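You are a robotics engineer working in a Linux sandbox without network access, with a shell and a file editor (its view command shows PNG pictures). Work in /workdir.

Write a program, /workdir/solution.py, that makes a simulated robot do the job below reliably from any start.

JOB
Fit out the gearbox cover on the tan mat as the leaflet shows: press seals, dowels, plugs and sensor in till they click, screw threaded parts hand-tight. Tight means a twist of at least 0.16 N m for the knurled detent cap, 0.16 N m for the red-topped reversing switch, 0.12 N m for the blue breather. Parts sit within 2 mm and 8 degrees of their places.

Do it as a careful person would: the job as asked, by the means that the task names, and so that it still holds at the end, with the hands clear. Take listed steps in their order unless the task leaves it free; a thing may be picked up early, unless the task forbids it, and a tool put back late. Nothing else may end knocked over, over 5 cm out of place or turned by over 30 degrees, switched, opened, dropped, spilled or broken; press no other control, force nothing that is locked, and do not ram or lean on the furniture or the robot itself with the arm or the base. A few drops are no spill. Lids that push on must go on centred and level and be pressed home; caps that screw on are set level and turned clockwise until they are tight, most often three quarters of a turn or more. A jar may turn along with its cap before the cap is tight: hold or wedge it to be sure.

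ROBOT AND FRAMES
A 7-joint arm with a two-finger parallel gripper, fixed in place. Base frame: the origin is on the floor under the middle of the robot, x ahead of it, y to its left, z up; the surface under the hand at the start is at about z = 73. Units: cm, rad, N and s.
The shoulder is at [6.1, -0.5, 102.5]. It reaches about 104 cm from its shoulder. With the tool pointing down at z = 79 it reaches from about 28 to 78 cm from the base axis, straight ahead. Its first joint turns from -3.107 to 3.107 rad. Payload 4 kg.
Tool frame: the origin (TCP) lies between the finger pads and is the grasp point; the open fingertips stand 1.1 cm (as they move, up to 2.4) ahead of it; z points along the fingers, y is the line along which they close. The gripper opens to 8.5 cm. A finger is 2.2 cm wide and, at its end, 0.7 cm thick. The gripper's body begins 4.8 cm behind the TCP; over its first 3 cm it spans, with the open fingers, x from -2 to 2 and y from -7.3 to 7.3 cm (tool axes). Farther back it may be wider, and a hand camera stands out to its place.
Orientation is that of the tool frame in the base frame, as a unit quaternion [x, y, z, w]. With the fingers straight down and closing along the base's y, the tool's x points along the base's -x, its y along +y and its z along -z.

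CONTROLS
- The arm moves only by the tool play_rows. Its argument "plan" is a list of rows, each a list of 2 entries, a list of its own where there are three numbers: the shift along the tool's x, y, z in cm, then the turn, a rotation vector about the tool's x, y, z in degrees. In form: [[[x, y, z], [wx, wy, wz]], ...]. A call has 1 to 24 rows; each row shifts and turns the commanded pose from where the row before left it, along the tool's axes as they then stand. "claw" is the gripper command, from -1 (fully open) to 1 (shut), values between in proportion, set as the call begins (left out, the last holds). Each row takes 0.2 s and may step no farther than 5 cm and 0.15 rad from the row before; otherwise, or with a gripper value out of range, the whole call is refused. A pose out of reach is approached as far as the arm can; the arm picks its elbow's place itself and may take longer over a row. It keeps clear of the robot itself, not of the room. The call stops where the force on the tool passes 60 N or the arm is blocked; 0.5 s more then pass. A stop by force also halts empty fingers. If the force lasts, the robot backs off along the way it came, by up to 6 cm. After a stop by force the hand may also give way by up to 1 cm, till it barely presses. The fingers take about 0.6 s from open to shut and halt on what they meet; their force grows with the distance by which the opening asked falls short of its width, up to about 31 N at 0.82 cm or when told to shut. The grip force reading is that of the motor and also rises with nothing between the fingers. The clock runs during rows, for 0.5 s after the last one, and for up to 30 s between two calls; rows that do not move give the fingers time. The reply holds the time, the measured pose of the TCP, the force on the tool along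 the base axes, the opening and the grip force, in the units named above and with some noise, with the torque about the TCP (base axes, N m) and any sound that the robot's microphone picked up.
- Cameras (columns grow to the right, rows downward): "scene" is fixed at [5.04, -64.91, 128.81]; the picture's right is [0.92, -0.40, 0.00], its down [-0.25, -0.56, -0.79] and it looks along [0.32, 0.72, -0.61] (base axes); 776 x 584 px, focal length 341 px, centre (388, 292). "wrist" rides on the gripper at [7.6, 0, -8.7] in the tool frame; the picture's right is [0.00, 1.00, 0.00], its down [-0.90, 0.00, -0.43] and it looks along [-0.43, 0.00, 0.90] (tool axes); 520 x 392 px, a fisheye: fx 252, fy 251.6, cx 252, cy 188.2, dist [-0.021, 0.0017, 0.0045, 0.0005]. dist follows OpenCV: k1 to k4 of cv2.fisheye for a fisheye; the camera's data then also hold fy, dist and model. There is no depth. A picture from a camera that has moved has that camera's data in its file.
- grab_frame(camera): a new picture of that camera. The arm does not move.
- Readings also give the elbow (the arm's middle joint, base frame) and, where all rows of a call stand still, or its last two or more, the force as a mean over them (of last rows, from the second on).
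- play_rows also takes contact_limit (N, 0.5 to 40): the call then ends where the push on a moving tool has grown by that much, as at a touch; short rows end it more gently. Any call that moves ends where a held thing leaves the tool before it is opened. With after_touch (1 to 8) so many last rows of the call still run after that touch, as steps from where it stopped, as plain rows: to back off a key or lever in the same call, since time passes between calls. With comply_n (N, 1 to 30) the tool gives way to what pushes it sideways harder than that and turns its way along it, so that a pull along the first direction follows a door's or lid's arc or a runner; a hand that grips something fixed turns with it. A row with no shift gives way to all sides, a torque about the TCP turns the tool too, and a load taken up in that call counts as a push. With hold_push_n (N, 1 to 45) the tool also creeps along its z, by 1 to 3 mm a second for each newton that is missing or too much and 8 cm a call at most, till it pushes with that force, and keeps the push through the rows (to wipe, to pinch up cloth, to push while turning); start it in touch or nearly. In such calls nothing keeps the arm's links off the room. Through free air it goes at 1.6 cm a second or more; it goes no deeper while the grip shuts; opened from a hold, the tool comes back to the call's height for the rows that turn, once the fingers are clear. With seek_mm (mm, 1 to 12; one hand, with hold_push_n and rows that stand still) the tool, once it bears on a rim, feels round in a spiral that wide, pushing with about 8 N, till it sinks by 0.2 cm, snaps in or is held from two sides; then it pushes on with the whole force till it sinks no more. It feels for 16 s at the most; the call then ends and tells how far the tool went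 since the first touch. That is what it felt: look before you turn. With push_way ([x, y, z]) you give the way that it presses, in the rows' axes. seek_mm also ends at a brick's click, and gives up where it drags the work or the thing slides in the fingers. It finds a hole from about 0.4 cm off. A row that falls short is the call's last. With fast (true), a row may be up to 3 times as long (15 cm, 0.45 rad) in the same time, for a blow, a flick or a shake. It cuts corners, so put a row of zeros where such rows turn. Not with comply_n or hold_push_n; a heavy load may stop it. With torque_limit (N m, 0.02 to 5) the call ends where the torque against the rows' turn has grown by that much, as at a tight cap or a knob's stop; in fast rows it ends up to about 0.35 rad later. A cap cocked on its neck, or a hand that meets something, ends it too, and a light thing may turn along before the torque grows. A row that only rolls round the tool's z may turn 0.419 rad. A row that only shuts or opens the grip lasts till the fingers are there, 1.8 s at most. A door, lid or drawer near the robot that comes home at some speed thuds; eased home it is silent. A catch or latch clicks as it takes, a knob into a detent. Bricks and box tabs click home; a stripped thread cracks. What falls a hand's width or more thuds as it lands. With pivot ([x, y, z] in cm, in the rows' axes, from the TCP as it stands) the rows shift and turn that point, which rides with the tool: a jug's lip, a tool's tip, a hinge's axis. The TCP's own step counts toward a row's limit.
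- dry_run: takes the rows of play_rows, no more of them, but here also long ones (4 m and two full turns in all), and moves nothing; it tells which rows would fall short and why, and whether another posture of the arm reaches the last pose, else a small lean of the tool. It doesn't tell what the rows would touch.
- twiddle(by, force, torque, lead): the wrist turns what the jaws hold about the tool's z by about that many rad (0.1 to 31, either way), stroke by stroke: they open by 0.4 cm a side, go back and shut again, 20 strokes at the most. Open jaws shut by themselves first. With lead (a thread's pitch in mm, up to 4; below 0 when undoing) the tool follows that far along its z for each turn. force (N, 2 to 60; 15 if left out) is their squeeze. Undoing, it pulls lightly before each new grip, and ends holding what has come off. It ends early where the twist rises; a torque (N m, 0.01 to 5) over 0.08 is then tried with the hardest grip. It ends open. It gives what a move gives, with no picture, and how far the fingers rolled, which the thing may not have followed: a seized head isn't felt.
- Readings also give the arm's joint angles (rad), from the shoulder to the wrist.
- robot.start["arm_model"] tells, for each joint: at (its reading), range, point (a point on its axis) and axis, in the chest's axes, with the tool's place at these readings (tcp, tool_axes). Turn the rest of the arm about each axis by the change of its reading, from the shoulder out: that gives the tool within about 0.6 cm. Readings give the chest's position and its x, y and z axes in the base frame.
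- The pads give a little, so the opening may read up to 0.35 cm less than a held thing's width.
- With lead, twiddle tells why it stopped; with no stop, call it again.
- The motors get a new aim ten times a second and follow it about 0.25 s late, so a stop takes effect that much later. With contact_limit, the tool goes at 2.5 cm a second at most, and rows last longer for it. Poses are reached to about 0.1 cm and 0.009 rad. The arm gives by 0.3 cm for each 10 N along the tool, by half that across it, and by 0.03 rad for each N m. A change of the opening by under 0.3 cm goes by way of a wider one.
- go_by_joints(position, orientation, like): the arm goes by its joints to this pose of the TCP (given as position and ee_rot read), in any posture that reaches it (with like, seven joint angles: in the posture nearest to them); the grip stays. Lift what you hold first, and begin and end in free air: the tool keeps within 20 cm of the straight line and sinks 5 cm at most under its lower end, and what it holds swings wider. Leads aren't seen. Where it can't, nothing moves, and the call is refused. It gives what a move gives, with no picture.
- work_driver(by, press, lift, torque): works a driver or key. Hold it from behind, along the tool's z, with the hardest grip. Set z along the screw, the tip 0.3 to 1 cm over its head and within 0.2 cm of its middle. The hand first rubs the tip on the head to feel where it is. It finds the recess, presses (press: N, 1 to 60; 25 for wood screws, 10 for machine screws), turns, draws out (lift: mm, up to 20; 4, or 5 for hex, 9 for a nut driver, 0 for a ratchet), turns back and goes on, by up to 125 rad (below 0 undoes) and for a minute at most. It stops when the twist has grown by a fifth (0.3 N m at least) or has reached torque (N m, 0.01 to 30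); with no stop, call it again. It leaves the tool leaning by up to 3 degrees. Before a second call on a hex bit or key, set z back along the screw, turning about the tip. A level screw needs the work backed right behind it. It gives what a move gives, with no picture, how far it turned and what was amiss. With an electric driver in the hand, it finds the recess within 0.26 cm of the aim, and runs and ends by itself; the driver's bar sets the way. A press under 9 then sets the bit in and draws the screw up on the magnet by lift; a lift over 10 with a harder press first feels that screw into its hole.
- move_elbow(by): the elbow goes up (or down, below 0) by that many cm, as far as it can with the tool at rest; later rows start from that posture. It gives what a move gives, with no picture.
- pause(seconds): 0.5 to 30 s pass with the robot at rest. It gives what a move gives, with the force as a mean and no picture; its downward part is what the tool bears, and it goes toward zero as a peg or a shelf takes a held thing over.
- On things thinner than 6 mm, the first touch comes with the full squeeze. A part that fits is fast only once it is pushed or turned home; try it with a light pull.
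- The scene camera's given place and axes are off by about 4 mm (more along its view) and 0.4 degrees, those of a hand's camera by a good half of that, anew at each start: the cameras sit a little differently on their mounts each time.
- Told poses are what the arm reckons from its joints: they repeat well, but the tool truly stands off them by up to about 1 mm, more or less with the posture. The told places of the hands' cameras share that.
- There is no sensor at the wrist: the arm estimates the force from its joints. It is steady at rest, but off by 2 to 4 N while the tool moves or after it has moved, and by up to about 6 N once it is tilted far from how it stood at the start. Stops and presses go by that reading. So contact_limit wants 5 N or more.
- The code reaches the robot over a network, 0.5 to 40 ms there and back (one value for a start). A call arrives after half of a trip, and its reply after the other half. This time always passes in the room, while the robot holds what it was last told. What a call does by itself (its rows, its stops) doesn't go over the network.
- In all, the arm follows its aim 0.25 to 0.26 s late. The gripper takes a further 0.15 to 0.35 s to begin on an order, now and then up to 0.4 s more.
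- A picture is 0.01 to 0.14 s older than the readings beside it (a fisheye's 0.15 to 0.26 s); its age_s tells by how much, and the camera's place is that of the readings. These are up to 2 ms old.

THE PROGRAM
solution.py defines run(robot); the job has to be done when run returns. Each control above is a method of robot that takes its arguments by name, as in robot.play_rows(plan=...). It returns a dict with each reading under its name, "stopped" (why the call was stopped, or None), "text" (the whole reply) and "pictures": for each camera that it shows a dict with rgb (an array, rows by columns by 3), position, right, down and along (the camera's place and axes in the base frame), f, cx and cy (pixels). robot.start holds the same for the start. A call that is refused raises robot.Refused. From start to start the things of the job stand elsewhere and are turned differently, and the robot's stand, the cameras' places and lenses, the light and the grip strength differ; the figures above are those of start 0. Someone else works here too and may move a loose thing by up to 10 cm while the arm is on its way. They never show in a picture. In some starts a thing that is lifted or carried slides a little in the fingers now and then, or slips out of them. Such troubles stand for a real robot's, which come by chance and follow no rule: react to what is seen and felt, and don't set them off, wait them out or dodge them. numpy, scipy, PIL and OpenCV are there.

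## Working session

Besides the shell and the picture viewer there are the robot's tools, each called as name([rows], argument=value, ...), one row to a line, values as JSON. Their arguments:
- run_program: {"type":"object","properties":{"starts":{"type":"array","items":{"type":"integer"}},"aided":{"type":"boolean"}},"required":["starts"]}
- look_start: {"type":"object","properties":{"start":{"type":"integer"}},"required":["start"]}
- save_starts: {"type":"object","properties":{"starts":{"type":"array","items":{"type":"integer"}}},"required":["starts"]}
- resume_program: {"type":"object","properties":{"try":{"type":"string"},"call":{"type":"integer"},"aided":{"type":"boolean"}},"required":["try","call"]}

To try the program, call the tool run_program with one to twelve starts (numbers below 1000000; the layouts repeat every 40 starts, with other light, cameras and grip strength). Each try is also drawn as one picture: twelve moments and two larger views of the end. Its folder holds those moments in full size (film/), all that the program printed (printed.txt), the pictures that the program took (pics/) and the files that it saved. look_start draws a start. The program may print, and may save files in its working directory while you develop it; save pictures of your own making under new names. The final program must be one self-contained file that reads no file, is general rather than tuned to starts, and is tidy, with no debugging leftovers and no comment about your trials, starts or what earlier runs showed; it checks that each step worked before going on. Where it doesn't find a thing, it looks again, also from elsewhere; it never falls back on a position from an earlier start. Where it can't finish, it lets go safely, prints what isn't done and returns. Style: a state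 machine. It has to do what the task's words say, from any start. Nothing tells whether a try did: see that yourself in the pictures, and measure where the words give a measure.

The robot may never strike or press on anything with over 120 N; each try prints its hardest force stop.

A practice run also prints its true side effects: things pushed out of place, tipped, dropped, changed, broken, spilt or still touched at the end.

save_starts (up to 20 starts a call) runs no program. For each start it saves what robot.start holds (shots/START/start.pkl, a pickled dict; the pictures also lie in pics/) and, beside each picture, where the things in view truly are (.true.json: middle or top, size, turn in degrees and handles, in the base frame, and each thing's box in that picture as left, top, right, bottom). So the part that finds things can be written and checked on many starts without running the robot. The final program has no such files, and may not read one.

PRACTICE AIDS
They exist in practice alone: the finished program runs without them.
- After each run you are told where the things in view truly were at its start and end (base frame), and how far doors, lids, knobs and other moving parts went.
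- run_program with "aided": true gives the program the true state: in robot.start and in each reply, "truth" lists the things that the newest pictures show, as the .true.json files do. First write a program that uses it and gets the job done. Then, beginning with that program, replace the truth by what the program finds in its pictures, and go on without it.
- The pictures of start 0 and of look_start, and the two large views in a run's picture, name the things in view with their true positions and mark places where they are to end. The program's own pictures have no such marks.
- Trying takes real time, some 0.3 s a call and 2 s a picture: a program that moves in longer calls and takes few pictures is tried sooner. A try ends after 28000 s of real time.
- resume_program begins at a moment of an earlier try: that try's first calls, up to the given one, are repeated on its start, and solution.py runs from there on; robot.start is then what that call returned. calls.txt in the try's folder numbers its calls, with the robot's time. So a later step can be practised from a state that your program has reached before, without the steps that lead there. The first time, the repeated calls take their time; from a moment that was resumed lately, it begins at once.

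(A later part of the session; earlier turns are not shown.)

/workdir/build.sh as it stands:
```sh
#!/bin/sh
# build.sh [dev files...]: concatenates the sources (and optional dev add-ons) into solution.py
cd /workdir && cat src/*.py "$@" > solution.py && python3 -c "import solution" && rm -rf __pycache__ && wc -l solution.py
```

```bash
cd /workdir && cat src/40_plan.py
```

```text
# ---------------------------------------------------------------- grips and placings

# Heights of the part's foot: where it meets its bore, where it stops when it is set in, and
# where it ends. The twist is asked of a threaded part, well above what counts as tight.
Step = namedtuple("Step", "kind bore entry set seat finish twist", defaults=[0.0])
STEPS = (
    Step(LARGE_BEARING, "large", 76.94, 76.2, 76.2, "slip"),
    Step(SMALL_BEARING, "small", 76.94, 76.2, 76.2, "slip"),
    Step(LARGE_SEAL, "large", 77.7, 77.15, 76.94, "click"),
    Step(SMALL_SEAL, "small", 77.6, 77.1, 76.94, "click"),
    Step(PLUNGER, "detent", 78.54, 76.2, 76.2, "slip"),
    Step(SPRING, "detent", 80.0, 77.25, 77.25, "slip"),
    Step(CAP, "detent", 80.0, 78.3, 77.8, "screw", 0.22),
    Step(BREATHER, "vent", 78.23, 77.6, 77.1, "screw", 0.17),
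    Step(SWITCH, "switch", 77.62, 77.2, 76.7, "screw", 0.22),
    Step(SENSOR, "sensor", 78.02, 76.7, 76.41, "click"),
    Step(DOWEL, "dowel 1", 77.33, 76.5, 76.2, "click"),
    Step(DOWEL, "dowel 2", 77.33, 76.5, 76.2, "click"),
    Step(PLUG, "port 1", 77.23, 76.7, 76.4, "click"),
    Step(PLUG, "port 2", 77.23, 76.7, 76.4, "click"),
    Step(PLUG, "port 3", 77.23, 76.7, 76.4, "click"),
)
SOFT = (LARGE_SEAL, SMALL_SEAL)
STAND_OFF = 6.0
SWIVELS = np.radians(np.arange(-135, 136, 15))
SKEWS = np.radians([0, -10, 10, -20, 20])
UPRIGHT_TILTS = np.radians(np.r_[-12:18:3, 18:71:4])
LEANING_TILTS = np.radians(np.arange(-40, 61, 5))
TILT_RANGE = np.radians([-42, 68])
TIPPING_RANGE = np.radians([-55, 80])

# The width is what the jaws close on; the part is given as it will be once they have.
# With a final grip it can go straight into its bore.
Grip = namedtuple("Grip", "cost pose opening width part final", defaults=[False])


def azimuth(way):
    return np.arctan2(way[1], way[0])


def backed(pose, distance):
    return shifted(pose, -distance * tool_axes(pose.heading, pose.tilt)[:, 2])


def headings_at(point, angle=None, spacing=2 * np.pi):
    """Headings that the wrist can take at a point: all, or those at a spacing from an angle."""
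    bearing = bearing_of(point)
    if angle is None:
        return bearing + SWIVELS
    return bearing + wrap(angle - bearing + np.arange(0, 6.2, spacing))


def cramp(room):
    """What it costs to work with so little room."""
    return 12 * np.maximum(0.8 - room, 0) ** 2 + 0.15 * np.maximum(2.0 - room, 0)


def strain(pose):
    """What it costs to swivel the hand, and to tilt it out of the arm's plane."""
    swivel = pose.heading - bearing_of(pose.point)
    return 0.2 * abs(swivel) + 0.8 * abs(pose.tilt * np.sin(swivel))


def tips_at(point, width, heading, tilt, floor):
    """The pose with the fingertips round a point; leaning, their lower corner stays off the floor."""
    inset = 0.5 * np.clip(tilt / 0.35, -1, 1)
    dip = (1.1 - abs(inset)) * abs(np.sin(tilt))
    point = at_height(point, max(point[2] + dip / 2, floor + 0.17 + dip))
    return Pose(point - tool_axes(heading, tilt) @ [-inset, 0, fingertip(width)], heading, tilt)


def lowest_point(pose, opening):
    """How low the hand reaches, with a margin."""
    middles, radii = hand_points(opening)
    return (in_base([pose], middles)[0, :, 2] - radii - np.where(radii, 0.5, 0.17)).min()


class Held:
    """A part in the tool's frame."""

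    def __init__(self, part, pose, width):
        axes = tool_axes(pose.heading, pose.tilt)
        self.kind, self.part = part.kind, Part(part.kind, (part.foot - pose.point) @ axes, axes.T @ part.axes)
        axis = part.axes[:, 2]
        self.crosswise = abs(self.part.axes[1, 2]) < 0.3
        self.tilt, self.width = pose.tilt, width
        self.slope = np.arctan2(axis[2], axis @ flat(pose.heading))

    def centre(self):
        """The closing jaws have brought its axis between them."""
        self.part = self.part.moved([0, -self.part.middle[1], 0])

    def tilt_for(self, slope):
        """The tool's tilt that gives the part's axis this slope."""
        return TILT_RANGE.mean() + wrap(self.tilt + slope - self.slope - TILT_RANGE.mean())

    def at(self, pose):
        axes = tool_axes(pose.heading, pose.tilt)
        return Part(self.kind, pose.point + axes @ self.part.foot, axes @ self.part.axes)

    def pose_for(self, foot, heading, tilt):
        return Pose(foot - tool_axes(heading, tilt) @ self.part.foot, heading, tilt)

    def resting_tilt(self):
        """The tilt for setting it down as near to standing as the hand can, and a rank for what is left to do."""
        if not self.crosswise:
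            return self.tilt, 2.5
        ends = (np.pi / 2, -np.pi / 2) if self.kind.reversible else (np.pi / 2,)
        tilts = [(wanted, np.clip(wanted, *TILT_RANGE)) for wanted in map(self.tilt_for, ends)]
        wanted, tilt = min(tilts, key=lambda pair: 10 * abs(pair[0] - pair[1]) + abs(pair[0]))
        if abs(wanted - tilt) > 0.5 and (wanted > 0 or self.kind in SOFT):
            tilt = np.clip(wanted, *TIPPING_RANGE)
        left = abs(wanted - tilt)
        falls_back = self.kind in SOFT and left > 1.15
        return tilt, 0.5 * (left > 0) + left + falls_back


def least_tilt(point):
    """The tilt that the tool needs to have its fingertips at a point."""
    poses = (tips_at(point, 1.0, bearing_of(point), tilt, TABLE) for tilt in np.radians(np.arange(0, 60)))
    return next((pose.tilt for pose in poses if reachable(pose)), np.pi / 3)


def needed_tilt(station, step):
    """The tilt that the tool needs to bring a part over its bore."""
    return least_tilt(at_height(bore_centre(station.cover, step.bore), step.entry + 0.6 + step.kind.hold))


def placing(station, held, step, stretch=0.0):
    """The best pose that sets the held part into its bore, or None if it needs a new grip."""
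    tilt = held.tilt_for(np.pi / 2)
    if not held.crosswise or abs(tilt) > needed_tilt(station, step) + (0.04 if step.finish == "screw" else 0.15):
        return None
    foot = at_height(bore_centre(station.cover, step.bore), step.set)
    headings = headings_at(foot)
    if held.kind is SENSOR:
        ear = azimuth(held.at(Pose(foot, 0.0, tilt)).axes[:, 0])
        headings = headings_at(foot, station.cover.angle + np.pi - ear)
    poses = [held.pose_for(foot, heading, tilt) for heading in headings]
    poses = [pose for pose in poses
             if reachable(pose, stretch) and reachable(shifted(pose, (step.entry - step.set) * UP), stretch)]
    if not poses:
        return None
    room = station.room(poses, held.width + 0.7, station.at_bore(step.bore))
    costs = cramp(room) + [strain(pose) for pose in poses]
    return poses[costs.argmin()] if room[costs.argmin()] > 0.1 else None


def holds(part):
    """The ways to take a part, as (point for the fingertips, width, heading, skew, risk).

    Jaws that are skew to the part's flats or length turn it as they close.
    """
    kind, axis = part.kind, part.axes[:, 2]
    head, turn = part.foot + axis * kind.head, azimuth(part.axes[:, 0])
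    if axis[2] > 0.97:
        heights = [kind.hold] if part.standing else [kind.hold, max(kind.hold, kind.length - 0.5)]
        ways = [(part.foot + height * axis, kind.width, turn, kind.flats, risk) for risk, height in enumerate(heights)]
    elif axis[2] < -0.97:
        ways = [(head - 0.4 * UP, kind.width, turn, kind.flats, 0)]
    else:
        width = part.girth(flat(azimuth(axis) + np.pi / 2))
        ways = [(head - depth * UP, width, azimuth(axis), np.pi, risk) for depth, risk in ((1.0, 0), (0.4, 3))]
    if abs(axis[2]) < 0.5:
        ways += [(part.middle + share * kind.width * UP, kind.length, azimuth(axis) + np.pi / 2, np.pi, risk)
                 for share, risk in ((-0.3, 0), (0.1, 2))]
    for point, width, angle, spacing, risk in ways:
        for skew in SKEWS if spacing else [0.0]:
            for heading in headings_at(point, angle + skew, spacing) if spacing else headings_at(point):
                yield point, width, heading, skew, risk


def shunning(station, pose):
    """What a pose costs for being like those that have failed."""
    return 3 * sum(np.linalg.norm(pose.point - other.point) < 2 and abs(pose.heading - other.heading) < 0.3
                   and abs(pose.tilt - other.tilt) < 0.3 for other in station.shunned)


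def best_grip(station, part, step):
    """The grip that has room and brings the part nearest to its bore, or None."""
    options = []
    tilts = np.r_[needed_tilt(station, step), UPRIGHT_TILTS] if part.standing else LEANING_TILTS
    for point, width, heading, skew, risk in holds(part):
        taken = part.turned(skew, point)
        for pose in (tips_at(point, width, heading, tilt, part.floor) for tilt in tilts):
            if reachable(pose) and reachable(backed(pose, STAND_OFF)):
                tilt, rank = Held(taken, pose, width).resting_tilt()
                cost = (2.5 * rank + abs(pose.tilt) + abs(tilt) + 0.5 * (tilt < -0.5) + 3 * abs(skew) + risk
                        + strain(pose) + shunning(station, pose))
                grip = Grip(cost, pose, width + 2.2 * abs(skew), width, taken, part.standing)
                options.append(grip)
                options += [grip._replace(cost=cost + 1.5, pose=shifted(pose, aside * flat(heading)), final=False)
                            for aside in (-0.75, 0.75)]
    best = None
    for grip in sorted(options, key=lambda grip: grip.cost):
        if best and grip.cost > best.cost:
            break
        if station.room([grip.pose], grip.width, [part])[0] <= 0:
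            continue
        way = [backed(grip.pose, distance) for distance in (0, 2, 4, STAND_OFF)] + [shifted(grip.pose, 2 * UP)]
        shut = station.room(way, grip.width, [part]).min()
        final = grip.final and shut > 0 and bool(placing(station, Held(grip.part, grip.pose, grip.width), step))
        for play, risk in ((1.5, 0.0), (0.7, 0.4)):
            room = min(shut, station.room(way, grip.opening + play, [part]).min())
            cost = grip.cost + (not final) + risk + cramp(room)
            if room > 0 and not (best and cost > best.cost):
                best = grip._replace(cost=cost, opening=grip.opening + play, final=final)
    return best


def resting_place(station, held, near):
    """The pose that sets the held part down on a free spot of the mat within easy reach."""
    tilt, rank = held.resting_tilt()
    xs, ys = (MAT[0][0] + 4, 9), (MAT[1][0] + 4, MAT[1][1] - 3)
    spots = station.cover.to_base(box_points(xs, ys, (TABLE, TABLE), 1.5)[::2])
    free = np.min([station.gap(spots + height * UP) for height in (0.5, 4)], 0)
    out = np.linalg.norm((spots - SHOULDER)[:, :2], axis=1)
    costs = (0.02 * np.linalg.norm(spots - near, axis=1) + 0.25 * np.maximum(6.5 + min(2 * rank, 2) - free, 0)
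             + 0.2 * np.maximum(out - (52 if rank else 66), 0) + 0.2 * np.maximum((44 if rank else 36) - out, 0))
    best = (np.inf, None)
    for cost, spot in sorted(zip(costs, spots), key=lambda option: option[0])[:150]:
        if cost > best[0]:
            break
        poses = []
        for heading in headings_at(spot)[::2]:
            part = held.at(Pose(np.zeros(3), heading, tilt))
            poses.append(Pose(spot - at_height(part.middle, part.floor), heading, tilt))
        poses = [shifted(pose, max(TABLE - lowest_point(pose, held.width), 0) * UP) for pose in poses]
        for pose in (pose for pose in poses if reachable(pose) and reachable(backed(pose, STAND_OFF))):
            room = station.room([pose, backed(pose, 3)], held.width + 1.2).min()
            total = cost + cramp(room) + strain(pose)
            best = min(best, (total, pose), key=lambda option: option[0])
    return best[1]


def best_sweep(station, part):
    """Where the shut fingers come down beside a part and the shift that pushes it into the open, or None."""
    outline, options = part.corners + 0.3 * UP, []
    tight = min(station.gap(outline, [part], 10).min(), 0.2) - 0.3
    for way in ring(16):
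        for length in (3, 6, 10):
            gaps = station.gap(outline + np.arange(1, length + 0.5)[:, None, None] * way, [part], 10).min(1)
            end = part.middle + way * length
            if gaps.min() > tight and inside(station.cover.to_local(end), *MAT, 3):
                nearer = np.linalg.norm(part.middle - SHOULDER) - np.linalg.norm(end - SHOULDER)
                options.append((min(gaps[-1], 5) + 0.2 * nearer - 0.15 * length, way, length))
    for _, way, length in sorted(options, key=lambda option: -option[0]):
        behind = ((part.middle - part.corners) @ way).max() + 1.5
        start = at_height(part.middle - behind * way, max(part.floor, part.middle[2] - 0.8))
        poses = [tips_at(start + aside * np.cross(UP, way), 0.0, heading, tilt, start[2])
                 for aside in (0.0, -0.6, 0.6) for heading in headings_at(start)
                 for tilt in np.radians([0, 20, 40, 60])]
        paths = [[shifted(pose, 2.5 * UP)] + [shifted(pose, way * at) for at in np.linspace(0, length + 0.6, 5)]
                 for pose in poses if not shunning(station, pose)]
        paths = [path for path in paths if all(map(reachable, path))]
        if paths:
            room = np.min([station.room(poses, 0.0, [part]) for poses in zip(*paths)], 0)
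            best = np.argmin(cramp(room) + [0.5 * path[1].tilt + strain(path[1]) for path in paths])
            if room[best] > 0:
                return paths[best][1], way * (length + 0.6)
    return None


def working_pose(station, point, opening, bore):
    """The steepest pose with room that has the fingertips at a point over a bore."""
    tilt = least_tilt(point)
    poses = [Pose(point - tool_axes(heading, tilt)[:, 2] * fingertip(opening), heading, tilt)
             for heading in headings_at(point)]
    poses = [pose for pose in poses if reachable(pose)] or [poses[len(poses) // 2]]
    room = station.room(poses, opening, station.at_bore(bore))
    return poses[np.argmin(cramp(room) + [strain(pose) for pose in poses])]
```

```bash
cd /workdir && ./build.sh dev/trace.py && cat dev/trace.py && cat dev/show.sh && cat dev/sum.py
```

```text
1948 solution.py


# ---- development tracing (not part of the final program)
import pickle as _pk, time as _tm, traceback as _tb
_LOG = open('log.txt', 'w', buffering=1); _PICS = []
def _log(*a): print(*a, file=_LOG)
class _Spy:
    def __init__(s, robot): s.r = robot; s.start = robot.start; s.Refused = robot.Refused; s.n = 0; s.job = None; s.t = 0; s.all = {}
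    def __getattr__(s, name):
        f = getattr(s.r, name)
        def call(**k):
            s.n += 1; o = f(**k); s.t = o.get('t', s.t)
            if name == 'grab_frame':
                j = s.job; _PICS.append(dict(tag=j.state, n=s.n, pic=o['pictures']['wrist'], point=j.arm.point, axes=j.arm.axes, pose=tuple(j.arm.pose), opening=j.arm.opening, truth=o.get('truth'), step=j.step and (j.step.kind.name, j.step.bore),
                    loose=j.station and [(p.kind.name, p.foot, p.axes) for p in j.station.loose], fitted=j.station and [(p.kind.name, p.foot, p.axes) for p in j.station.fitted], held=j.held and (j.held.part.foot, j.held.part.axes)))
                _log(f'   {s.n} picture {len(_PICS)-1}'); s.truth = o.get('truth'); s.all.update({(t['name'], tuple(np.round(t['centre']))): t for t in s.truth or [] if 'centre' in t})
            else:
                extra = [l for l in o['text'].split('\n') if l.startswith(('heard', 'stopped', 'the tool went', 'fingers rolled', 'strokes'))]
                opts = {a: (round(b, 2) if isinstance(b, float) else b) for a, b in k.items() if a not in ('plan', 'like', 'position', 'orientation', 'push_way')}
                _log(f"   {s.n} t{s.t:.0f} {name if name != 'play_rows' else len(k['plan'])} {opts or ''} p{o['position']} f{np.round(o['contact_force']).astype(int).tolist()} w{o['grip_width']} g{o['grip_force']:.1f} {' | '.join(extra).replace('the force on the tool changed by as much as was asked; the commanded pose now lies on the row', 'TOUCH#').split('#')[0][:170]}")
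            return o
        return call
def _truth(job, spy, tag):
    if 'truth' not in spy.start or not job.step: return
    job.look(); ts = [t for t in spy.truth if t['name'] == job.step.kind.name]
    if not ts: _log('  TRUTH', tag, 'unseen'); return
    t = min(ts, key=lambda t: np.linalg.norm(np.array(t['centre']) - job.arm.point)); c = np.array(t['centre'])
    if job.step.kind is SENSOR: c = c + 0.8 * flat(np.radians(t['yaw'] + 90))
    s = f"  TRUTH {tag} {t['centre']} yaw {t['yaw']} tilt {t['tilt']} z {t['foot_top_z']} from bore {np.round((c - bore_centre(job.station.cover, job.step.bore))[:2], 2)}"
    if job.held: s += f" in hand off {np.round((c - job.held.at(job.arm.pose).middle) @ job.arm.axes, 2)}"
    _log(s)
def _run(self):
    spy = self.robot; spy.job = self; state = self.find_cover; last = None
    try:
        while state:
            self.state = state.__name__; t = _tm.process_time()
            a = self.arm; _log(f"{self.state} {self.step.kind.name + '/' + self.step.bore if self.step else ''} sw {np.degrees(a.pose.heading - bearing_of(a.point)):.0f} tilt {np.degrees(a.pose.tilt):.0f} j {np.round(a.joints, 1).tolist()}")
            if self.state in TRUTH_AT: _truth(self, spy, self.state)
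            if self.state == 'choose' and last in ('search', 'inspect') and 'truth' in spy.start: _log('  TRUE', [(t['centre'], t['tilt']) for t in spy.all.values() if t['name'] == self.step.kind.name])
            if self.state in ('search', 'inspect'): spy.all = {}
            last = self.state
            if self.state == 'pick': _log(f'  part {self.part.foot.round(2)} axis {self.part.axes[:, 2].round(2)} q {self.part.score / max(self.part.shown, 1):.2f} grip cost {self.grip.cost:.2f} w {self.grip.width} open {self.grip.opening:.1f} tilt {np.degrees(self.grip.pose.tilt):.0f}')
            n = len(self.undone)
            try: state = state()
            except Exception as fault: _log('REFUSED', _tb.format_exc()); state = self.recover(fault)
            if len(self.undone) > n: _log('GAVE UP', self.undone[-1][1])
            if self.state in ('survey', 'search', 'inspect') and self.station: _log('  missing', [k.name for k in self.missing()], 'odd', [(p.kind.name[:12], p.middle.round(1).tolist(), p.axes[:, 2].round(2).tolist(), round(p.score), round(p.shown)) for p in self.station.loose if not p.standing])
    except Exception:
        _log(_tb.format_exc()); raise
    finally:
        st = self.station
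        _pk.dump(dict(D=_PICS, cover=st and (*st.cover.origin[:2], st.cover.angle), mount=self.mount, leaflet=st and st.leaflet_place), open('data.pkl', 'wb'))
TRUTH_AT = ('carry', 'set_down', 'set_in', 'press', 'done', 'lost', 'retake', 'take_out')
Job.run = _run
_place = Station.place_leaflet
def _pl(self, x, y, angle, half=LEAFLET_HALF): self.leaflet_place = x, y, angle, half; _place(self, x, y, angle, half)
Station.place_leaflet = _pl
def run(robot):
    Job(_Spy(robot)).run()
show () 
{ 
    awk -v a=$2 -v b=$3 '/^   [0-9]+ /{n=$1} n>=a && n<=b' runs/$1/log.txt | grep -v " picture " | sed -e 's/ j \[.*//' -e "s/[{}']//g" -e 's/contact_limit/lim/' | cut -c1-${4:-175}
}
brief () { awk -v a=$2 -v b=$3 '/^   [0-9]+ /{n=$1} n>=a && n<=b {print n":"$0}' runs/$1/log.txt | grep -E "^[0-9]+:(  (part|missing|TRUE|DROP|TRUTH (set_down|lost))|drag|GAVE|.*claw': 1.0|.*TOUCH)" | sed -e 's/ j \[.*//' -e "s/[{}']//g" -e 's/contact_limit/lim/' -e 's/from bore.*in hand/hand/' -e 's/missing \[\] //' | cut -c1-${4:-170}; }
odd () 
{ 
    awk -v a=$2 -v b=$3 '/^   [0-9]+ /{n=$1} n>=a && n<=b {print n":"$0}' runs/$1/log.txt | grep -E "^[0-9]+:  (missing|TRUE|part|TRUTH (lost|set_down))" | sed -e "s/[{}']//g" -e 's/from bore.*in hand/hand/' -e 's/missing \[\] odd//' | cut -c1-${4:-140}
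}
"""Per step: the states gone through, shown only where they are not the plain way."""
import sys,re,glob
for d in sys.argv[1:]:
  for f in sorted(glob.glob(d+'/log.txt'),key=lambda f:int(f.split('start')[1].split('/')[0])):
    steps=[]; n=0; pre=[]
    for l in open(f):
        m=re.match(r'   (\d+) ',l)
        if m: n=int(m[1])
        if l.startswith('next_step'): steps.append([None,n,[]]); continue
        cur=steps[-1][2] if steps else pre
        m=re.match(r'([a-z_]+) (.*?) ?sw ',l)
        if m:
            if steps and not steps[-1][0]: steps[-1][0]=m[2]
            cur.append(m[1])
        elif l.startswith(('GAVE','REFUSED','Trace')): cur.append('<'+l.strip()[:60]+'>')
        elif 'passed its limit' in l: cur.append(f'!60N@{n}')
        elif 'thud' in l: cur.append(f'!thud@{n}')
        elif 'crack' in l: cur.append(f'!crack@{n}')
        elif 'blocked' in l: cur.append(f'!blocked@{n}')
        elif 'seek_mm' in l: cur.append('seek')
    print('==',f.split('/')[-2],' '.join(pre))
    for name,n,st in steps:
        s=' '.join(st).replace('choose approach','approach').replace('choose','approach').replace('finish report','finish').replace('approach pick carry set_in','OK').replace('approach pick set_down','re')
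        if not re.fullmatch(r'(re )?OK (seek )?(start_thread screw )?press done|finish',s): print(f'  {name} @{n}:',re.sub(r'\b(\w+ \w+|\w+)( \1\b){2,}',lambda m:f'({m[1]})*',s)[:330])
```

run_program(starts=[200,201,202,203,205,206,207,208,209,210,228,237], aided=false)

```text
start 200: the program ran to its end; ended at 976 s after 405 calls; force stops 0; side effects: none; picture: runs/021_start200/film.png
truly, at the start (base frame, cm): large ball bearing middle [46.5, 58.0, 73.8], turned -171.0 degrees; small ball bearing middle [64.5, -4.9, 73.7], turned 30.0 degrees; detent plunger middle [86.3, 13.6, 74.9], turned -114.0 degrees; green detent spring middle [70.8, -12.5, 74.3], turned 12.0 degrees; large oil seal middle [20.9, 37.3, 73.6], turned 114.0 degrees; small oil seal middle [79.1, 5.3, 73.6], turned 24.0 degrees; hollow dowel middle [44.3, 36.1, 74.1], turned -95.0 degrees; hollow dowel middle [32.5, 22.0, 74.1], turned 98.0 degrees; yellow port plug middle [42.1, 19.3, 73.8], turned -78.0 degrees; yellow port plug middle [31.7, 41.0, 73.8], turned -158.0 degrees; yellow port plug middle [46.9, 13.5, 73.8], turned 157.0 degrees; knurled detent cap middle [39.5, 38.7, 74.3], turned -180.0 degrees; black speed sensor middle [76.9, -6.7, 75.2], turned 143.0 degrees; red-topped reversing switch middle [75.4, 0.1, 74.6], turned 139.0 degrees; blue breather middle [88.0, 3.9, 74.7], turned 161.0 degrees; gearbox cover leaflet middle [70.0, 41.6, 86.3], turned -43.0 degrees
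truly, at the end (base frame, cm): large ball bearing middle [52.1, 29.1, 77.0], turned 123.0 degrees; small ball bearing middle [59.4, 26.3, 76.9], turned 63.0 degrees; large oil seal middle [52.0, 29.1, 77.5], turned 19.0 degrees; small oil seal middle [59.4, 26.3, 77.5], turned 27.0 degrees; hollow dowel middle [71.2, 17.9, 77.3], turned -122.0 degrees; hollow dowel middle [45.1, 27.6, 77.3], turned 92.0 degrees; yellow port plug middle [58.3, 31.7, 77.3], turned -44.0 degrees; yellow port plug middle [53.2, 20.4, 77.3], turned 140.0 degrees; yellow port plug middle [48.9, 23.5, 77.3], turned 169.0 degrees; knurled detent cap middle [64.9, 23.0, 79.2], turned -170.0 degrees; black speed sensor middle [58.8, 18.4, 78.6], turned -45.0 degrees; red-topped reversing switch middle [62.4, 11.2, 78.4], turned -175.0 degrees; blue breather middle [65.9, 16.7, 78.8], turned -166.0 degrees; gearbox cover leaflet middle [70.0, 41.6, 86.3], turned -43.0 degrees
All parts are fitted.

start 201: the program ran to its end; ended at 946 s after 383 calls; force stops 0; side effects: none; picture: runs/021_start201/film.png
truly, at the start (base frame, cm): large ball bearing middle [60.0, 34.1, 73.8], turned 115.0 degrees; small ball bearing middle [58.9, -17.2, 73.7], turned -168.0 degrees; detent plunger middle [37.4, -7.4, 74.9], turned -143.0 degrees; green detent spring middle [36.7, -23.5, 74.3], turned 92.0 degrees; large oil seal middle [46.1, 35.7, 73.6], turned 37.0 degrees; small oil seal middle [38.0, -15.7, 73.6], turned -19.0 degrees; hollow dowel middle [57.8, 28.1, 74.1], turned 60.0 degrees; hollow dowel middle [50.3, -16.0, 74.1], turned -162.0 degrees; yellow port plug middle [37.9, 28.6, 73.8], turned -10.0 degrees; yellow port plug middle [51.0, 23.0, 73.8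], turned 96.0 degrees; yellow port plug middle [37.4, 17.2, 73.8], turned -101.0 degrees; knurled detent cap middle [32.9, 4.4, 74.3], turned 95.0 degrees; black speed sensor middle [65.7, -28.4, 75.2], turned 103.0 degrees; red-topped reversing switch middle [44.5, -31.9, 74.6], turned 86.0 degrees; blue breather middle [38.7, 0.9, 74.7], turned -151.0 degrees; planet gear middle [49.5, 44.0, 74.2], turned -3.0 degrees
truly, at the end (base frame, cm): large ball bearing middle [52.4, 8.8, 77.0], turned 98.0 degrees; large oil seal middle [52.4, 8.8, 77.5], turned -26.0 degrees; small oil seal middle [55.6, 1.6, 77.5], turned -16.0 degrees; hollow dowel middle [46.4, 12.7, 77.3], turned -12.0 degrees; hollow dowel middle [58.0, -12.7, 77.3], turned -80.0 degrees; yellow port plug middle [47.0, 1.8, 77.3], turned -108.0 degrees; yellow port plug middle [58.6, 6.2, 77.3], turned 90.0 degrees; yellow port plug middle [46.2, 7.0, 77.3], turned -118.0 degrees; knurled detent cap middle [57.2, -4.6, 79.2], turned 83.0 degrees; black speed sensor middle [49.6, -3.6, 78.6], turned -90.0 degrees; red-topped reversing switch middle [47.0, -11.2, 78.4], turned -7.0 degrees; blue breather middle [53.4, -9.8, 78.8], turned -158.0 degrees; gearbox cover leaflet middle [73.6, 0.0, 86.3], turned -90.0 degrees
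All parts are fitted.

start 202: the program ran to its end; ended at 1022 s after 443 calls; force stops 0; side effects: none; picture: runs/021_start202/film.png
truly, at the start (base frame, cm): large ball bearing middle [37.3, 48.1, 73.8], turned -151.0 degrees; small ball bearing middle [52.5, 4.4, 73.7], turned 62.0 degrees; detent plunger middle [81.8, 23.1, 74.9], turned -150.0 degrees; green detent spring middle [66.5, 8.7, 74.3], turned -50.0 degrees; large oil seal middle [29.0, 53.7, 73.6], turned -176.0 degrees; small oil seal middle [62.5, -4.1, 73.6], turned 154.0 degrees; hollow dowel middle [26.4, 23.7, 74.1], turned -110.0 degrees; hollow dowel middle [32.4, 30.1, 74.1], turned -129.0 degrees; yellow port plug middle [29.0, 33.5, 73.8], turned 1.0 degrees; yellow port plug middle [29.8, 43.2, 73.8], turned 123.0 degrees; yellow port plug middle [24.8, 47.3, 73.8], turned 70.0 degrees; knurled detent cap middle [34.1, 24.4, 74.3], turned -135.0 degrees; black speed sensor middle [58.3, 14.0, 75.2], turned 171.0 degrees; red-topped reversing switch middle [65.7, 3.1, 74.6], turned 69.0 degrees; blue breather middle [38.0, 16.7, 74.7], turned -76.0 degrees; gearbox cover leaflet middle [63.3, 49.2, 86.3], turned -46.0 degrees
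truly, at the end (base frame, cm): large ball bearing middle [44.9, 36.2, 77.0], turned -165.0 degrees; small ball bearing middle [52.3, 33.4, 76.9], turned 91.0 degrees; large oil seal middle [45.0, 36.2, 77.5], turned 160.0 degrees; small oil seal middle [52.3, 33.4, 77.5], turned -59.0 degrees; hollow dowel middle [38.0, 34.7, 77.3], turned -114.0 degrees; hollow dowel middle [64.2, 25.0, 77.3], turned -147.0 degrees; yellow port plug middle [51.2, 38.7, 77.3], turned 15.0 degrees; yellow port plug middle [46.1, 27.4, 77.3], turned 51.0 degrees; yellow port plug middle [41.9, 30.5, 77.3], turned 10.0 degrees; knurled detent cap middle [57.8, 30.1, 79.2], turned -164.0 degrees; black speed sensor middle [51.8, 25.4, 78.6], turned -45.0 degrees; red-topped reversing switch middle [55.3, 18.2, 78.4], turned 86.0 degrees; blue breather middle [58.8, 23.7, 78.8], turned -74.0 degrees; gearbox cover leaflet middle [63.3, 49.2, 86.3], turned -46.0 degrees
All parts are fitted.

start 203: the program ran to its end; ended at 949 s after 403 calls; force stops 0; side effects: none; picture: runs/021_start203/film.png
truly, at the start (base frame, cm): large ball bearing middle [60.9, 5.4, 73.8], turned -150.0 degrees; small ball bearing middle [39.5, -28.7, 73.7], turned -177.0 degrees; detent plunger middle [46.9, -50.2, 74.9], turned 158.0 degrees; green detent spring middle [59.1, -36.0, 74.3], turned 111.0 degrees; large oil seal middle [41.8, 15.9, 73.6], turned 32.0 degrees; small oil seal middle [58.0, -52.1, 73.6], turned -88.0 degrees; hollow dowel middle [44.5, -19.1, 74.1], turned -15.0 degrees; hollow dowel middle [40.9, -47.8, 74.1], turned 70.0 degrees; yellow port plug middle [80.8, 5.8, 73.8], turned 72.0 degrees; yellow port plug middle [50.7, 16.7, 73.8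], turned -77.0 degrees; yellow port plug middle [43.3, -12.1, 73.8], turned -59.0 degrees; knurled detent cap middle [48.3, 8.1, 74.3], turned 7.0 degrees; black speed sensor middle [38.8, -36.9, 75.2], turned 173.0 degrees; red-topped reversing switch middle [44.6, -38.3, 74.6], turned 152.0 degrees; blue breather middle [62.5, -43.4, 74.7], turned -16.0 degrees; planet gear middle [54.5, 24.0, 74.2], turned -3.0 degrees
truly, at the end (base frame, cm): large ball bearing middle [57.4, -11.2, 77.0], turned -177.0 degrees; small ball bearing middle [60.6, -18.4, 76.9], turned -154.0 degrees; large oil seal middle [57.4, -11.2, 77.5], turned -67.0 degrees; small oil seal middle [60.6, -18.4, 77.5], turned -89.0 degrees; hollow dowel middle [51.4, -7.3, 77.3], turned 4.0 degrees; hollow dowel middle [63.0, -32.7, 77.3], turned 95.0 degrees; yellow port plug middle [52.0, -18.2, 77.3], turned 32.0 degrees; yellow port plug middle [51.2, -13.0, 77.3], turned -159.0 degrees; yellow port plug middle [63.6, -13.8, 77.3], turned -24.0 degrees; knurled detent cap middle [62.2, -24.6, 79.2], turned -28.0 degrees; black speed sensor middle [54.6, -23.6, 78.6], turned -90.0 degrees; red-topped reversing switch middle [52.0, -31.2, 78.4], turned 151.0 degrees; blue breather middle [58.4, -29.8, 78.8], turned -3.0 degrees; gearbox cover leaflet middle [77.9, -28.0, 86.3], turned -91.0 degrees
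All parts are fitted.

start 205: the program ran to its end; ended at 906 s after 389 calls; force stops 0; side effects: none; picture: runs/021_start205/film.png
truly, at the start (base frame, cm): large ball bearing middle [46.4, 41.2, 73.8], turned 157.0 degrees; small ball bearing middle [53.6, 4.4, 73.7], turned -133.0 degrees; detent plunger middle [61.3, 0.4, 74.9], turned -70.0 degrees; green detent spring middle [72.4, -3.4, 74.3], turned -79.0 degrees; large oil seal middle [39.7, 47.1, 73.6], turned -5.0 degrees; small oil seal middle [71.2, -11.6, 73.6], turned 170.0 degrees; hollow dowel middle [48.8, 12.0, 74.1], turned 180.0 degrees; hollow dowel middle [64.7, -4.9, 74.1], turned -43.0 degrees; yellow port plug middle [38.0, 22.4, 73.8], turned -143.0 degrees; yellow port plug middle [42.5, 16.9, 73.8], turned 127.0 degrees; yellow port plug middle [32.7, 40.5, 73.8], turned -120.0 degrees; knurled detent cap middle [28.1, 36.1, 74.3], turned 171.0 degrees; black speed sensor middle [66.6, 1.6, 75.2], turned -129.0 degrees; red-topped reversing switch middle [84.9, 13.3, 74.6], turned 66.0 degrees; blue breather middle [88.1, 6.9, 74.7], turned 70.0 degrees
truly, at the end (base frame, cm): large ball bearing middle [52.1, 29.1, 77.0], turned 141.0 degrees; small ball bearing middle [59.4, 26.3, 76.9], turned -112.0 degrees; large oil seal middle [52.0, 29.1, 77.5], turned -23.0 degrees; small oil seal middle [59.4, 26.3, 77.5], turned 55.0 degrees; hollow dowel middle [45.1, 27.7, 77.3], turned -156.0 degrees; hollow dowel middle [71.2, 17.9, 77.3], turned -14.0 degrees; yellow port plug middle [58.3, 31.7, 77.3], turned -118.0 degrees; yellow port plug middle [48.9, 23.5, 77.3], turned 130.0 degrees; yellow port plug middle [53.2, 20.4, 77.4], turned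 178.0 degrees; knurled detent cap middle [64.9, 23.0, 79.2], turned 137.0 degrees; black speed sensor middle [58.8, 18.4, 78.6], turned -45.0 degrees; red-topped reversing switch middle [62.4, 11.2, 78.4], turned 17.0 degrees; blue breather middle [65.9, 16.7, 78.8], turned 51.0 degrees; gearbox cover leaflet middle [73.2, 37.9, 86.3], turned -45.0 degrees
All parts are fitted.

start 206: the program ran to its end; ended at 1730 s after 719 calls; force stops 0; side effects: none; picture: runs/021_start206/film.png
truly, at the start (base frame, cm): large ball bearing middle [33.1, 35.6, 73.8], turned -73.0 degrees; small ball bearing middle [56.8, 9.3, 73.7], turned -14.0 degrees; detent plunger middle [68.6, 3.4, 74.9], turned 26.0 degrees; green detent spring middle [51.0, 18.1, 74.3], turned -88.0 degrees; large oil seal middle [40.9, 45.3, 73.6], turned -134.0 degrees; small oil seal middle [67.1, -3.4, 73.6], turned 81.0 degrees; hollow dowel middle [47.8, 43.5, 74.1], turned -5.0 degrees; hollow dowel middle [53.3, 13.3, 74.1], turned 6.0 degrees; yellow port plug middle [50.0, 36.9, 73.8], turned -163.0 degrees; yellow port plug middle [44.6, 25.1, 73.8], turned -164.0 degrees; yellow port plug middle [59.1, 3.0, 73.8], turned 157.0 degrees; knurled detent cap middle [46.1, 49.9, 74.3], turned 139.0 degrees; black speed sensor middle [85.4, 2.7, 75.2], turned 17.0 degrees; red-topped reversing switch middle [94.3, 9.1, 74.6], turned -15.0 degrees; blue breather middle [75.8, -12.2, 74.7], turned 107.0 degrees; gearbox cover leaflet middle [76.9, 41.6, 86.3], turned -46.0 degrees
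truly, at the end (base frame, cm): large ball bearing middle [24.6, 37.2, 73.8], turned -72.0 degrees; small ball bearing middle [66.5, 26.3, 76.9], turned 29.0 degrees; large oil seal middle [40.9, 45.3, 73.6], turned -134.0 degrees; small oil seal middle [66.5, 26.3, 77.5], turned 62.0 degrees; hollow dowel middle [78.3, 17.9, 77.3], turned -41.0 degrees; hollow dowel middle [52.1, 27.7, 77.3], turned 22.0 degrees; yellow port plug middle [56.0, 23.5, 77.3], turned -178.0 degrees; yellow port plug middle [65.4, 31.7, 77.2], turned -109.0 degrees; yellow port plug middle [60.2, 20.4, 77.3], turned 144.0 degrees; knurled detent cap middle [72.0, 23.0, 79.2], turned 108.0 degrees; black speed sensor middle [65.9, 18.4, 78.6], turned -46.0 degrees; red-topped reversing switch middle [69.4, 11.2, 78.4], turned 15.0 degrees; blue breather middle [73.0, 16.7, 78.8], turned 122.0 degrees; gearbox cover leaflet middle [76.9, 41.6, 86.3], turned -46.0 degrees
Not done: large ball bearing (large): it was not found.
Not done: large oil seal (large): the part below it is not in.

start 207: the program ran to its end; ended at 976 s after 403 calls; force stops 0; side effects: none; picture: runs/021_start207/film.png
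truly, at the start (base frame, cm): large ball bearing middle [49.8, 46.2, 73.8], turned -124.0 degrees; small ball bearing middle [79.7, -0.6, 73.7], turned -54.0 degrees; detent plunger middle [89.8, 6.4, 74.9], turned -18.0 degrees; green detent spring middle [47.2, 6.1, 74.3], turned 52.0 degrees; large oil seal middle [40.1, 41.2, 73.6], turned 90.0 degrees; small oil seal middle [75.7, -7.2, 73.6], turned 161.0 degrees; hollow dowel middle [59.1, 7.4, 74.1], turned -107.0 degrees; hollow dowel middle [88.0, 9.9, 74.1], turned 15.0 degrees; yellow port plug middle [54.9, 51.0, 73.8], turned -74.0 degrees; yellow port plug middle [58.7, -3.2, 73.8], turned -97.0 degrees; yellow port plug middle [53.1, 8.5, 73.8], turned 54.0 degrees; knurled detent cap middle [31.0, 37.5, 74.3], turned -86.0 degrees; black speed sensor middle [69.2, -17.2, 75.2], turned 78.0 degrees; red-topped reversing switch middle [66.8, -8.0, 74.6], turned -54.0 degrees; blue breather middle [63.5, 1.3, 74.7], turned -155.0 degrees
truly, at the end (base frame, cm): large ball bearing middle [55.6, 25.6, 77.0], turned -143.0 degrees; large oil seal middle [55.6, 25.6, 77.5], turned 66.0 degrees; small oil seal middle [62.9, 22.8, 77.5], turned 174.0 degrees; hollow dowel middle [48.6, 24.1, 77.3], turned -114.0 degrees; hollow dowel middle [74.8, 14.3, 77.3], turned -9.0 degrees; yellow port plug middle [56.7, 16.8, 77.3], turned 153.0 degrees; yellow port plug middle [52.5, 19.9, 77.3], turned -57.0 degrees; yellow port plug middle [61.8, 28.1, 77.3], turned 116.0 degrees; knurled detent cap middle [68.5, 19.5, 79.2], turned -136.0 degrees; black speed sensor middle [62.4, 14.8, 78.6], turned -44.0 degrees; red-topped reversing switch middle [65.9, 7.6, 78.4], turned -60.0 degrees; blue breather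 middle [69.4, 13.1, 78.8], turned 178.0 degrees; gearbox cover leaflet middle [76.4, 34.5, 86.3], turned -48.0 degrees
All parts are fitted.

start 208: the program ran to its end; ended at 934 s after 382 calls; force stops 0; side effects: none; picture: runs/021_start208/film.png
truly, at the start (base frame, cm): large ball bearing middle [60.1, -40.1, 73.8], turned -11.0 degrees; small ball bearing middle [24.9, -84.5, 73.7], turned 90.0 degrees; detent plunger middle [25.3, -46.8, 74.9], turned 149.0 degrees; green detent spring middle [9.4, -58.8, 74.3], turned -60.0 degrees; large oil seal middle [30.2, -37.0, 73.6], turned -135.0 degrees; small oil seal middle [18.9, -59.1, 73.6], turned 105.0 degrees; hollow dowel middle [30.2, -50.3, 74.1], turned 122.0 degrees; hollow dowel middle [15.0, -63.8, 74.1], turned 80.0 degrees; yellow port plug middle [45.6, -36.3, 73.8], turned -73.0 degrees; yellow port plug middle [53.3, -43.5, 73.8], turned -113.0 degrees; yellow port plug middle [38.4, -40.2, 73.8], turned 155.0 degrees; knurled detent cap middle [43.2, -27.2, 74.3], turned 60.0 degrees; black speed sensor middle [5.2, -70.8, 75.2], turned -133.0 degrees; red-topped reversing switch middle [24.9, -54.7, 74.6], turned 148.0 degrees; blue breather middle [10.6, -66.2, 74.7], turned 71.0 degrees
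truly, at the end (base frame, cm): large ball bearing middle [43.3, -52.0, 77.0], turned -30.0 degrees; small ball bearing middle [40.4, -59.4, 76.9], turned 121.0 degrees; large oil seal middle [43.3, -52.0, 77.5], turned -132.0 degrees; small oil seal middle [40.5, -59.4, 77.5], turned 79.0 degrees; hollow dowel middle [32.1, -71.2, 77.3], turned 100.0 degrees; hollow dowel middle [41.8, -45.0, 77.3], turned 95.0 degrees; yellow port plug middle [37.6, -48.9, 77.3], turned -88.0 degrees; yellow port plug middle [45.8, -58.3, 77.4], turned -96.0 degrees; yellow port plug middle [34.5, -53.2, 77.3], turned 115.0 degrees; knurled detent cap middle [37.2, -64.9, 79.2], turned 38.0 degrees; black speed sensor middle [32.6, -58.8, 78.6], turned -135.0 degrees; red-topped reversing switch middle [25.3, -62.4, 78.4], turned 112.0 degrees; blue breather middle [30.9, -65.9, 78.8], turned 95.0 degrees; gearbox cover leaflet middle [52.3, -71.5, 86.3], turned -134.0 degrees
All parts are fitted.

start 209: the program ran to its end; ended at 947 s after 391 calls; force stops 0; side effects: none; picture: runs/021_start209/film.png
truly, at the start (base frame, cm): large ball bearing middle [28.2, 53.4, 73.8], turned -132.0 degrees; small ball bearing middle [56.8, 11.0, 73.7], turned 13.0 degrees; detent plunger middle [68.4, 31.3, 74.9], turned -66.0 degrees; green detent spring middle [26.1, 31.7, 74.3], turned 66.0 degrees; large oil seal middle [25.6, 40.8, 73.6], turned 76.0 degrees; small oil seal middle [78.7, 20.8, 73.6], turned -161.0 degrees; hollow dowel middle [36.9, 27.8, 74.1], turned 157.0 degrees; hollow dowel middle [44.2, 25.7, 74.1], turned 37.0 degrees; yellow port plug middle [30.8, 33.5, 73.8], turned -66.0 degrees; yellow port plug middle [21.4, 47.6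, 73.8], turned 115.0 degrees; yellow port plug middle [44.2, 53.3, 73.8], turned -138.0 degrees; knurled detent cap middle [41.1, 67.6, 74.3], turned 126.0 degrees; black speed sensor middle [42.6, 31.3, 75.2], turned 64.0 degrees; red-topped reversing switch middle [71.5, 17.5, 74.6], turned -132.0 degrees; blue breather middle [66.4, 22.7, 75.1], turned -86.0 degrees
truly, at the end (base frame, cm): large ball bearing middle [45.0, 43.2, 77.0], turned -150.0 degrees; small ball bearing middle [52.3, 40.5, 76.9], turned 65.0 degrees; large oil seal middle [45.0, 43.3, 77.5], turned 61.0 degrees; small oil seal middle [52.3, 40.4, 77.5], turned -159.0 degrees; hollow dowel middle [38.0, 41.8, 77.3], turned 176.0 degrees; hollow dowel middle [64.2, 32.0, 77.3], turned 40.0 degrees; yellow port plug middle [51.2, 45.8, 77.3], turned -61.0 degrees; yellow port plug middle [41.9, 37.6, 77.3], turned 88.0 degrees; yellow port plug middle [46.1, 34.5, 77.3], turned 89.0 degrees; knurled detent cap middle [57.8, 37.2, 79.2], turned 118.0 degrees; black speed sensor middle [51.8, 32.5, 78.6], turned -45.0 degrees; red-topped reversing switch middle [55.3, 25.3, 78.4], turned -89.0 degrees; blue breather middle [58.8, 30.8, 78.8], turned -119.0 degrees; gearbox cover leaflet middle [66.5, 52.1, 86.3], turned -44.0 degrees
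All parts are fitted.

start 210: the program ran to its end; ended at 1021 s after 447 calls; force stops 0; side effects: none; picture: runs/021_start210/film.png
truly, at the start (base frame, cm): large ball bearing middle [48.3, 72.4, 73.8], turned -34.0 degrees; small ball bearing middle [65.7, 10.0, 73.7], turned -28.0 degrees; detent plunger middle [68.1, 1.6, 74.9], turned -98.0 degrees; green detent spring middle [39.3, 33.6, 74.3], turned -77.0 degrees; large oil seal middle [27.9, 52.5, 73.6], turned 6.0 degrees; small oil seal middle [58.0, 15.8, 73.6], turned -146.0 degrees; hollow dowel middle [42.1, 27.3, 74.1], turned -63.0 degrees; hollow dowel middle [45.5, 22.6, 74.1], turned -10.0 degrees; yellow port plug middle [33.8, 60.6, 73.8], turned -23.0 degrees; yellow port plug middle [33.5, 37.1, 73.8], turned -178.0 degrees; yellow port plug middle [46.0, 60.4, 73.8], turned -68.0 degrees; knurled detent cap middle [43.7, 53.4, 74.3], turned -36.0 degrees; black speed sensor middle [49.8, 25.1, 75.2], turned 172.0 degrees; red-topped reversing switch middle [81.8, 18.7, 74.6], turned 114.0 degrees; blue breather middle [78.0, 14.7, 74.7], turned -157.0 degrees; bronze planet bush middle [15.6, 58.0, 74.2], turned 170.0 degrees
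truly, at the end (base frame, cm): large ball bearing middle [52.0, 43.3, 77.0], turned -63.0 degrees; small ball bearing middle [59.4, 40.4, 76.9], turned -81.0 degrees; large oil seal middle [52.1, 43.3, 77.5], turned -20.0 degrees; small oil seal middle [59.4, 40.4, 77.5], turned -157.0 degrees; hollow dowel middle [45.0, 41.8, 77.3], turned -53.0 degrees; hollow dowel middle [71.2, 32.0, 77.3], turned -7.0 degrees; yellow port plug middle [48.9, 37.6, 77.3], turned -46.0 degrees; yellow port plug middle [58.3, 45.8, 77.3], turned -162.0 degrees; yellow port plug middle [53.2, 34.5, 77.3], turned -132.0 degrees; knurled detent cap middle [64.9, 37.2, 79.2], turned -54.0 degrees; black speed sensor middle [58.8, 32.5, 78.6], turned -45.0 degrees; red-topped reversing switch middle [62.4, 25.3, 78.4], turned 137.0 degrees; blue breather middle [65.9, 30.8, 78.8], turned -150.0 degrees; gearbox cover leaflet middle [74.3, 51.0, 86.3], turned -47.0 degrees
All parts are fitted.

start 228: the program ran to its end; ended at 955 s after 409 calls; force stops 0; side effects: none; picture: runs/021_start228/film.png
truly, at the start (base frame, cm): large ball bearing middle [36.5, 58.5, 73.8], turned 159.0 degrees; small ball bearing middle [49.2, 19.9, 73.7], turned 178.0 degrees; detent plunger middle [90.1, 23.1, 74.9], turned 55.0 degrees; green detent spring middle [47.0, 46.9, 74.3], turned -159.0 degrees; large oil seal middle [33.0, 33.4, 73.6], turned 48.0 degrees; small oil seal middle [69.6, 0.5, 73.6], turned -171.0 degrees; hollow dowel middle [34.4, 44.2, 74.1], turned -146.0 degrees; hollow dowel middle [45.1, 15.8, 74.1], turned 95.0 degrees; yellow port plug middle [46.5, 56.4, 73.8], turned 63.0 degrees; yellow port plug middle [33.5, 50.6, 73.8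], turned -105.0 degrees; yellow port plug middle [43.7, 51.2, 73.8], turned 71.0 degrees; knurled detent cap middle [40.9, 43.4, 74.3], turned -75.0 degrees; black speed sensor middle [59.0, 3.7, 75.2], turned -74.0 degrees; red-topped reversing switch middle [54.6, 11.1, 74.6], turned 31.0 degrees; blue breather middle [71.0, 18.3, 74.1], turned -108.0 degrees; bronze planet bush middle [15.6, 50.9, 74.2], turned 170.0 degrees
truly, at the end (base frame, cm): large ball bearing middle [52.0, 36.2, 77.0], turned 86.0 degrees; small ball bearing middle [59.4, 33.4, 76.9], turned -173.0 degrees; large oil seal middle [52.1, 36.2, 77.5], turned 29.0 degrees; small oil seal middle [59.4, 33.4, 77.5], turned -150.0 degrees; hollow dowel middle [71.2, 25.0, 77.3], turned 177.0 degrees; hollow dowel middle [45.0, 34.7, 77.3], turned 121.0 degrees; yellow port plug middle [53.2, 27.4, 77.3], turned 12.0 degrees; yellow port plug middle [48.9, 30.5, 77.3], turned -132.0 degrees; yellow port plug middle [58.3, 38.7, 77.3], turned 83.0 degrees; knurled detent cap middle [64.9, 30.1, 79.2], turned -96.0 degrees; black speed sensor middle [58.8, 25.4, 78.6], turned -45.0 degrees; red-topped reversing switch middle [62.4, 18.2, 78.4], turned 22.0 degrees; blue breather middle [65.9, 23.7, 78.8], turned -171.0 degrees; gearbox cover leaflet middle [75.7, 43.6, 86.3], turned -46.0 degrees
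All parts are fitted.

start 237: the program ran to its end; ended at 973 s after 409 calls; force stops 0; side effects: none; picture: runs/021_start237/film.png
truly, at the start (base frame, cm): large ball bearing middle [49.5, 69.2, 73.8], turned 137.0 degrees; small ball bearing middle [63.8, 13.8, 73.7], turned -118.0 degrees; detent plunger middle [41.8, 34.5, 74.9], turned 144.0 degrees; green detent spring middle [74.2, 16.7, 74.3], turned 13.0 degrees; large oil seal middle [23.1, 59.2, 73.6], turned -56.0 degrees; small oil seal middle [67.4, 6.7, 73.6], turned -27.0 degrees; hollow dowel middle [43.7, 56.0, 74.1], turned 52.0 degrees; hollow dowel middle [76.0, 19.7, 74.1], turned -141.0 degrees; yellow port plug middle [42.1, 28.4, 73.8], turned -177.0 degrees; yellow port plug middle [33.3, 60.1, 73.8], turned 72.0 degrees; yellow port plug middle [55.8, 13.5, 73.8], turned 114.0 degrees; knurled detent cap middle [47.4, 75.8, 74.3], turned -19.0 degrees; black speed sensor middle [48.5, 23.7, 75.2], turned 98.0 degrees; red-topped reversing switch middle [82.2, 22.7, 74.6], turned -98.0 degrees; blue breather middle [58.6, 18.8, 74.7], turned -85.0 degrees
truly, at the end (base frame, cm): large ball bearing middle [48.5, 46.8, 77.0], turned 156.0 degrees; small ball bearing middle [55.9, 44.0, 76.9], turned -76.0 degrees; large oil seal middle [48.5, 46.8, 77.5], turned -114.0 degrees; small oil seal middle [55.9, 44.0, 77.5], turned -129.0 degrees; hollow dowel middle [67.7, 35.6, 77.3], turned 21.0 degrees; hollow dowel middle [41.5, 45.3, 77.3], turned -98.0 degrees; yellow port plug middle [54.7, 49.3, 77.3], turned -153.0 degrees; yellow port plug middle [45.4, 41.1, 77.3], turned 57.0 degrees; yellow port plug middle [49.6, 38.0, 77.3], turned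 96.0 degrees; knurled detent cap middle [61.4, 40.7, 79.2], turned -58.0 degrees; black speed sensor middle [55.3, 36.1, 78.6], turned -46.0 degrees; red-topped reversing switch middle [58.8, 28.8, 78.4], turned -86.0 degrees; blue breather middle [62.4, 34.4, 78.8], turned -69.0 degrees; gearbox cover leaflet middle [71.2, 54.4, 86.3], turned -43.0 degrees
All parts are fitted.
```

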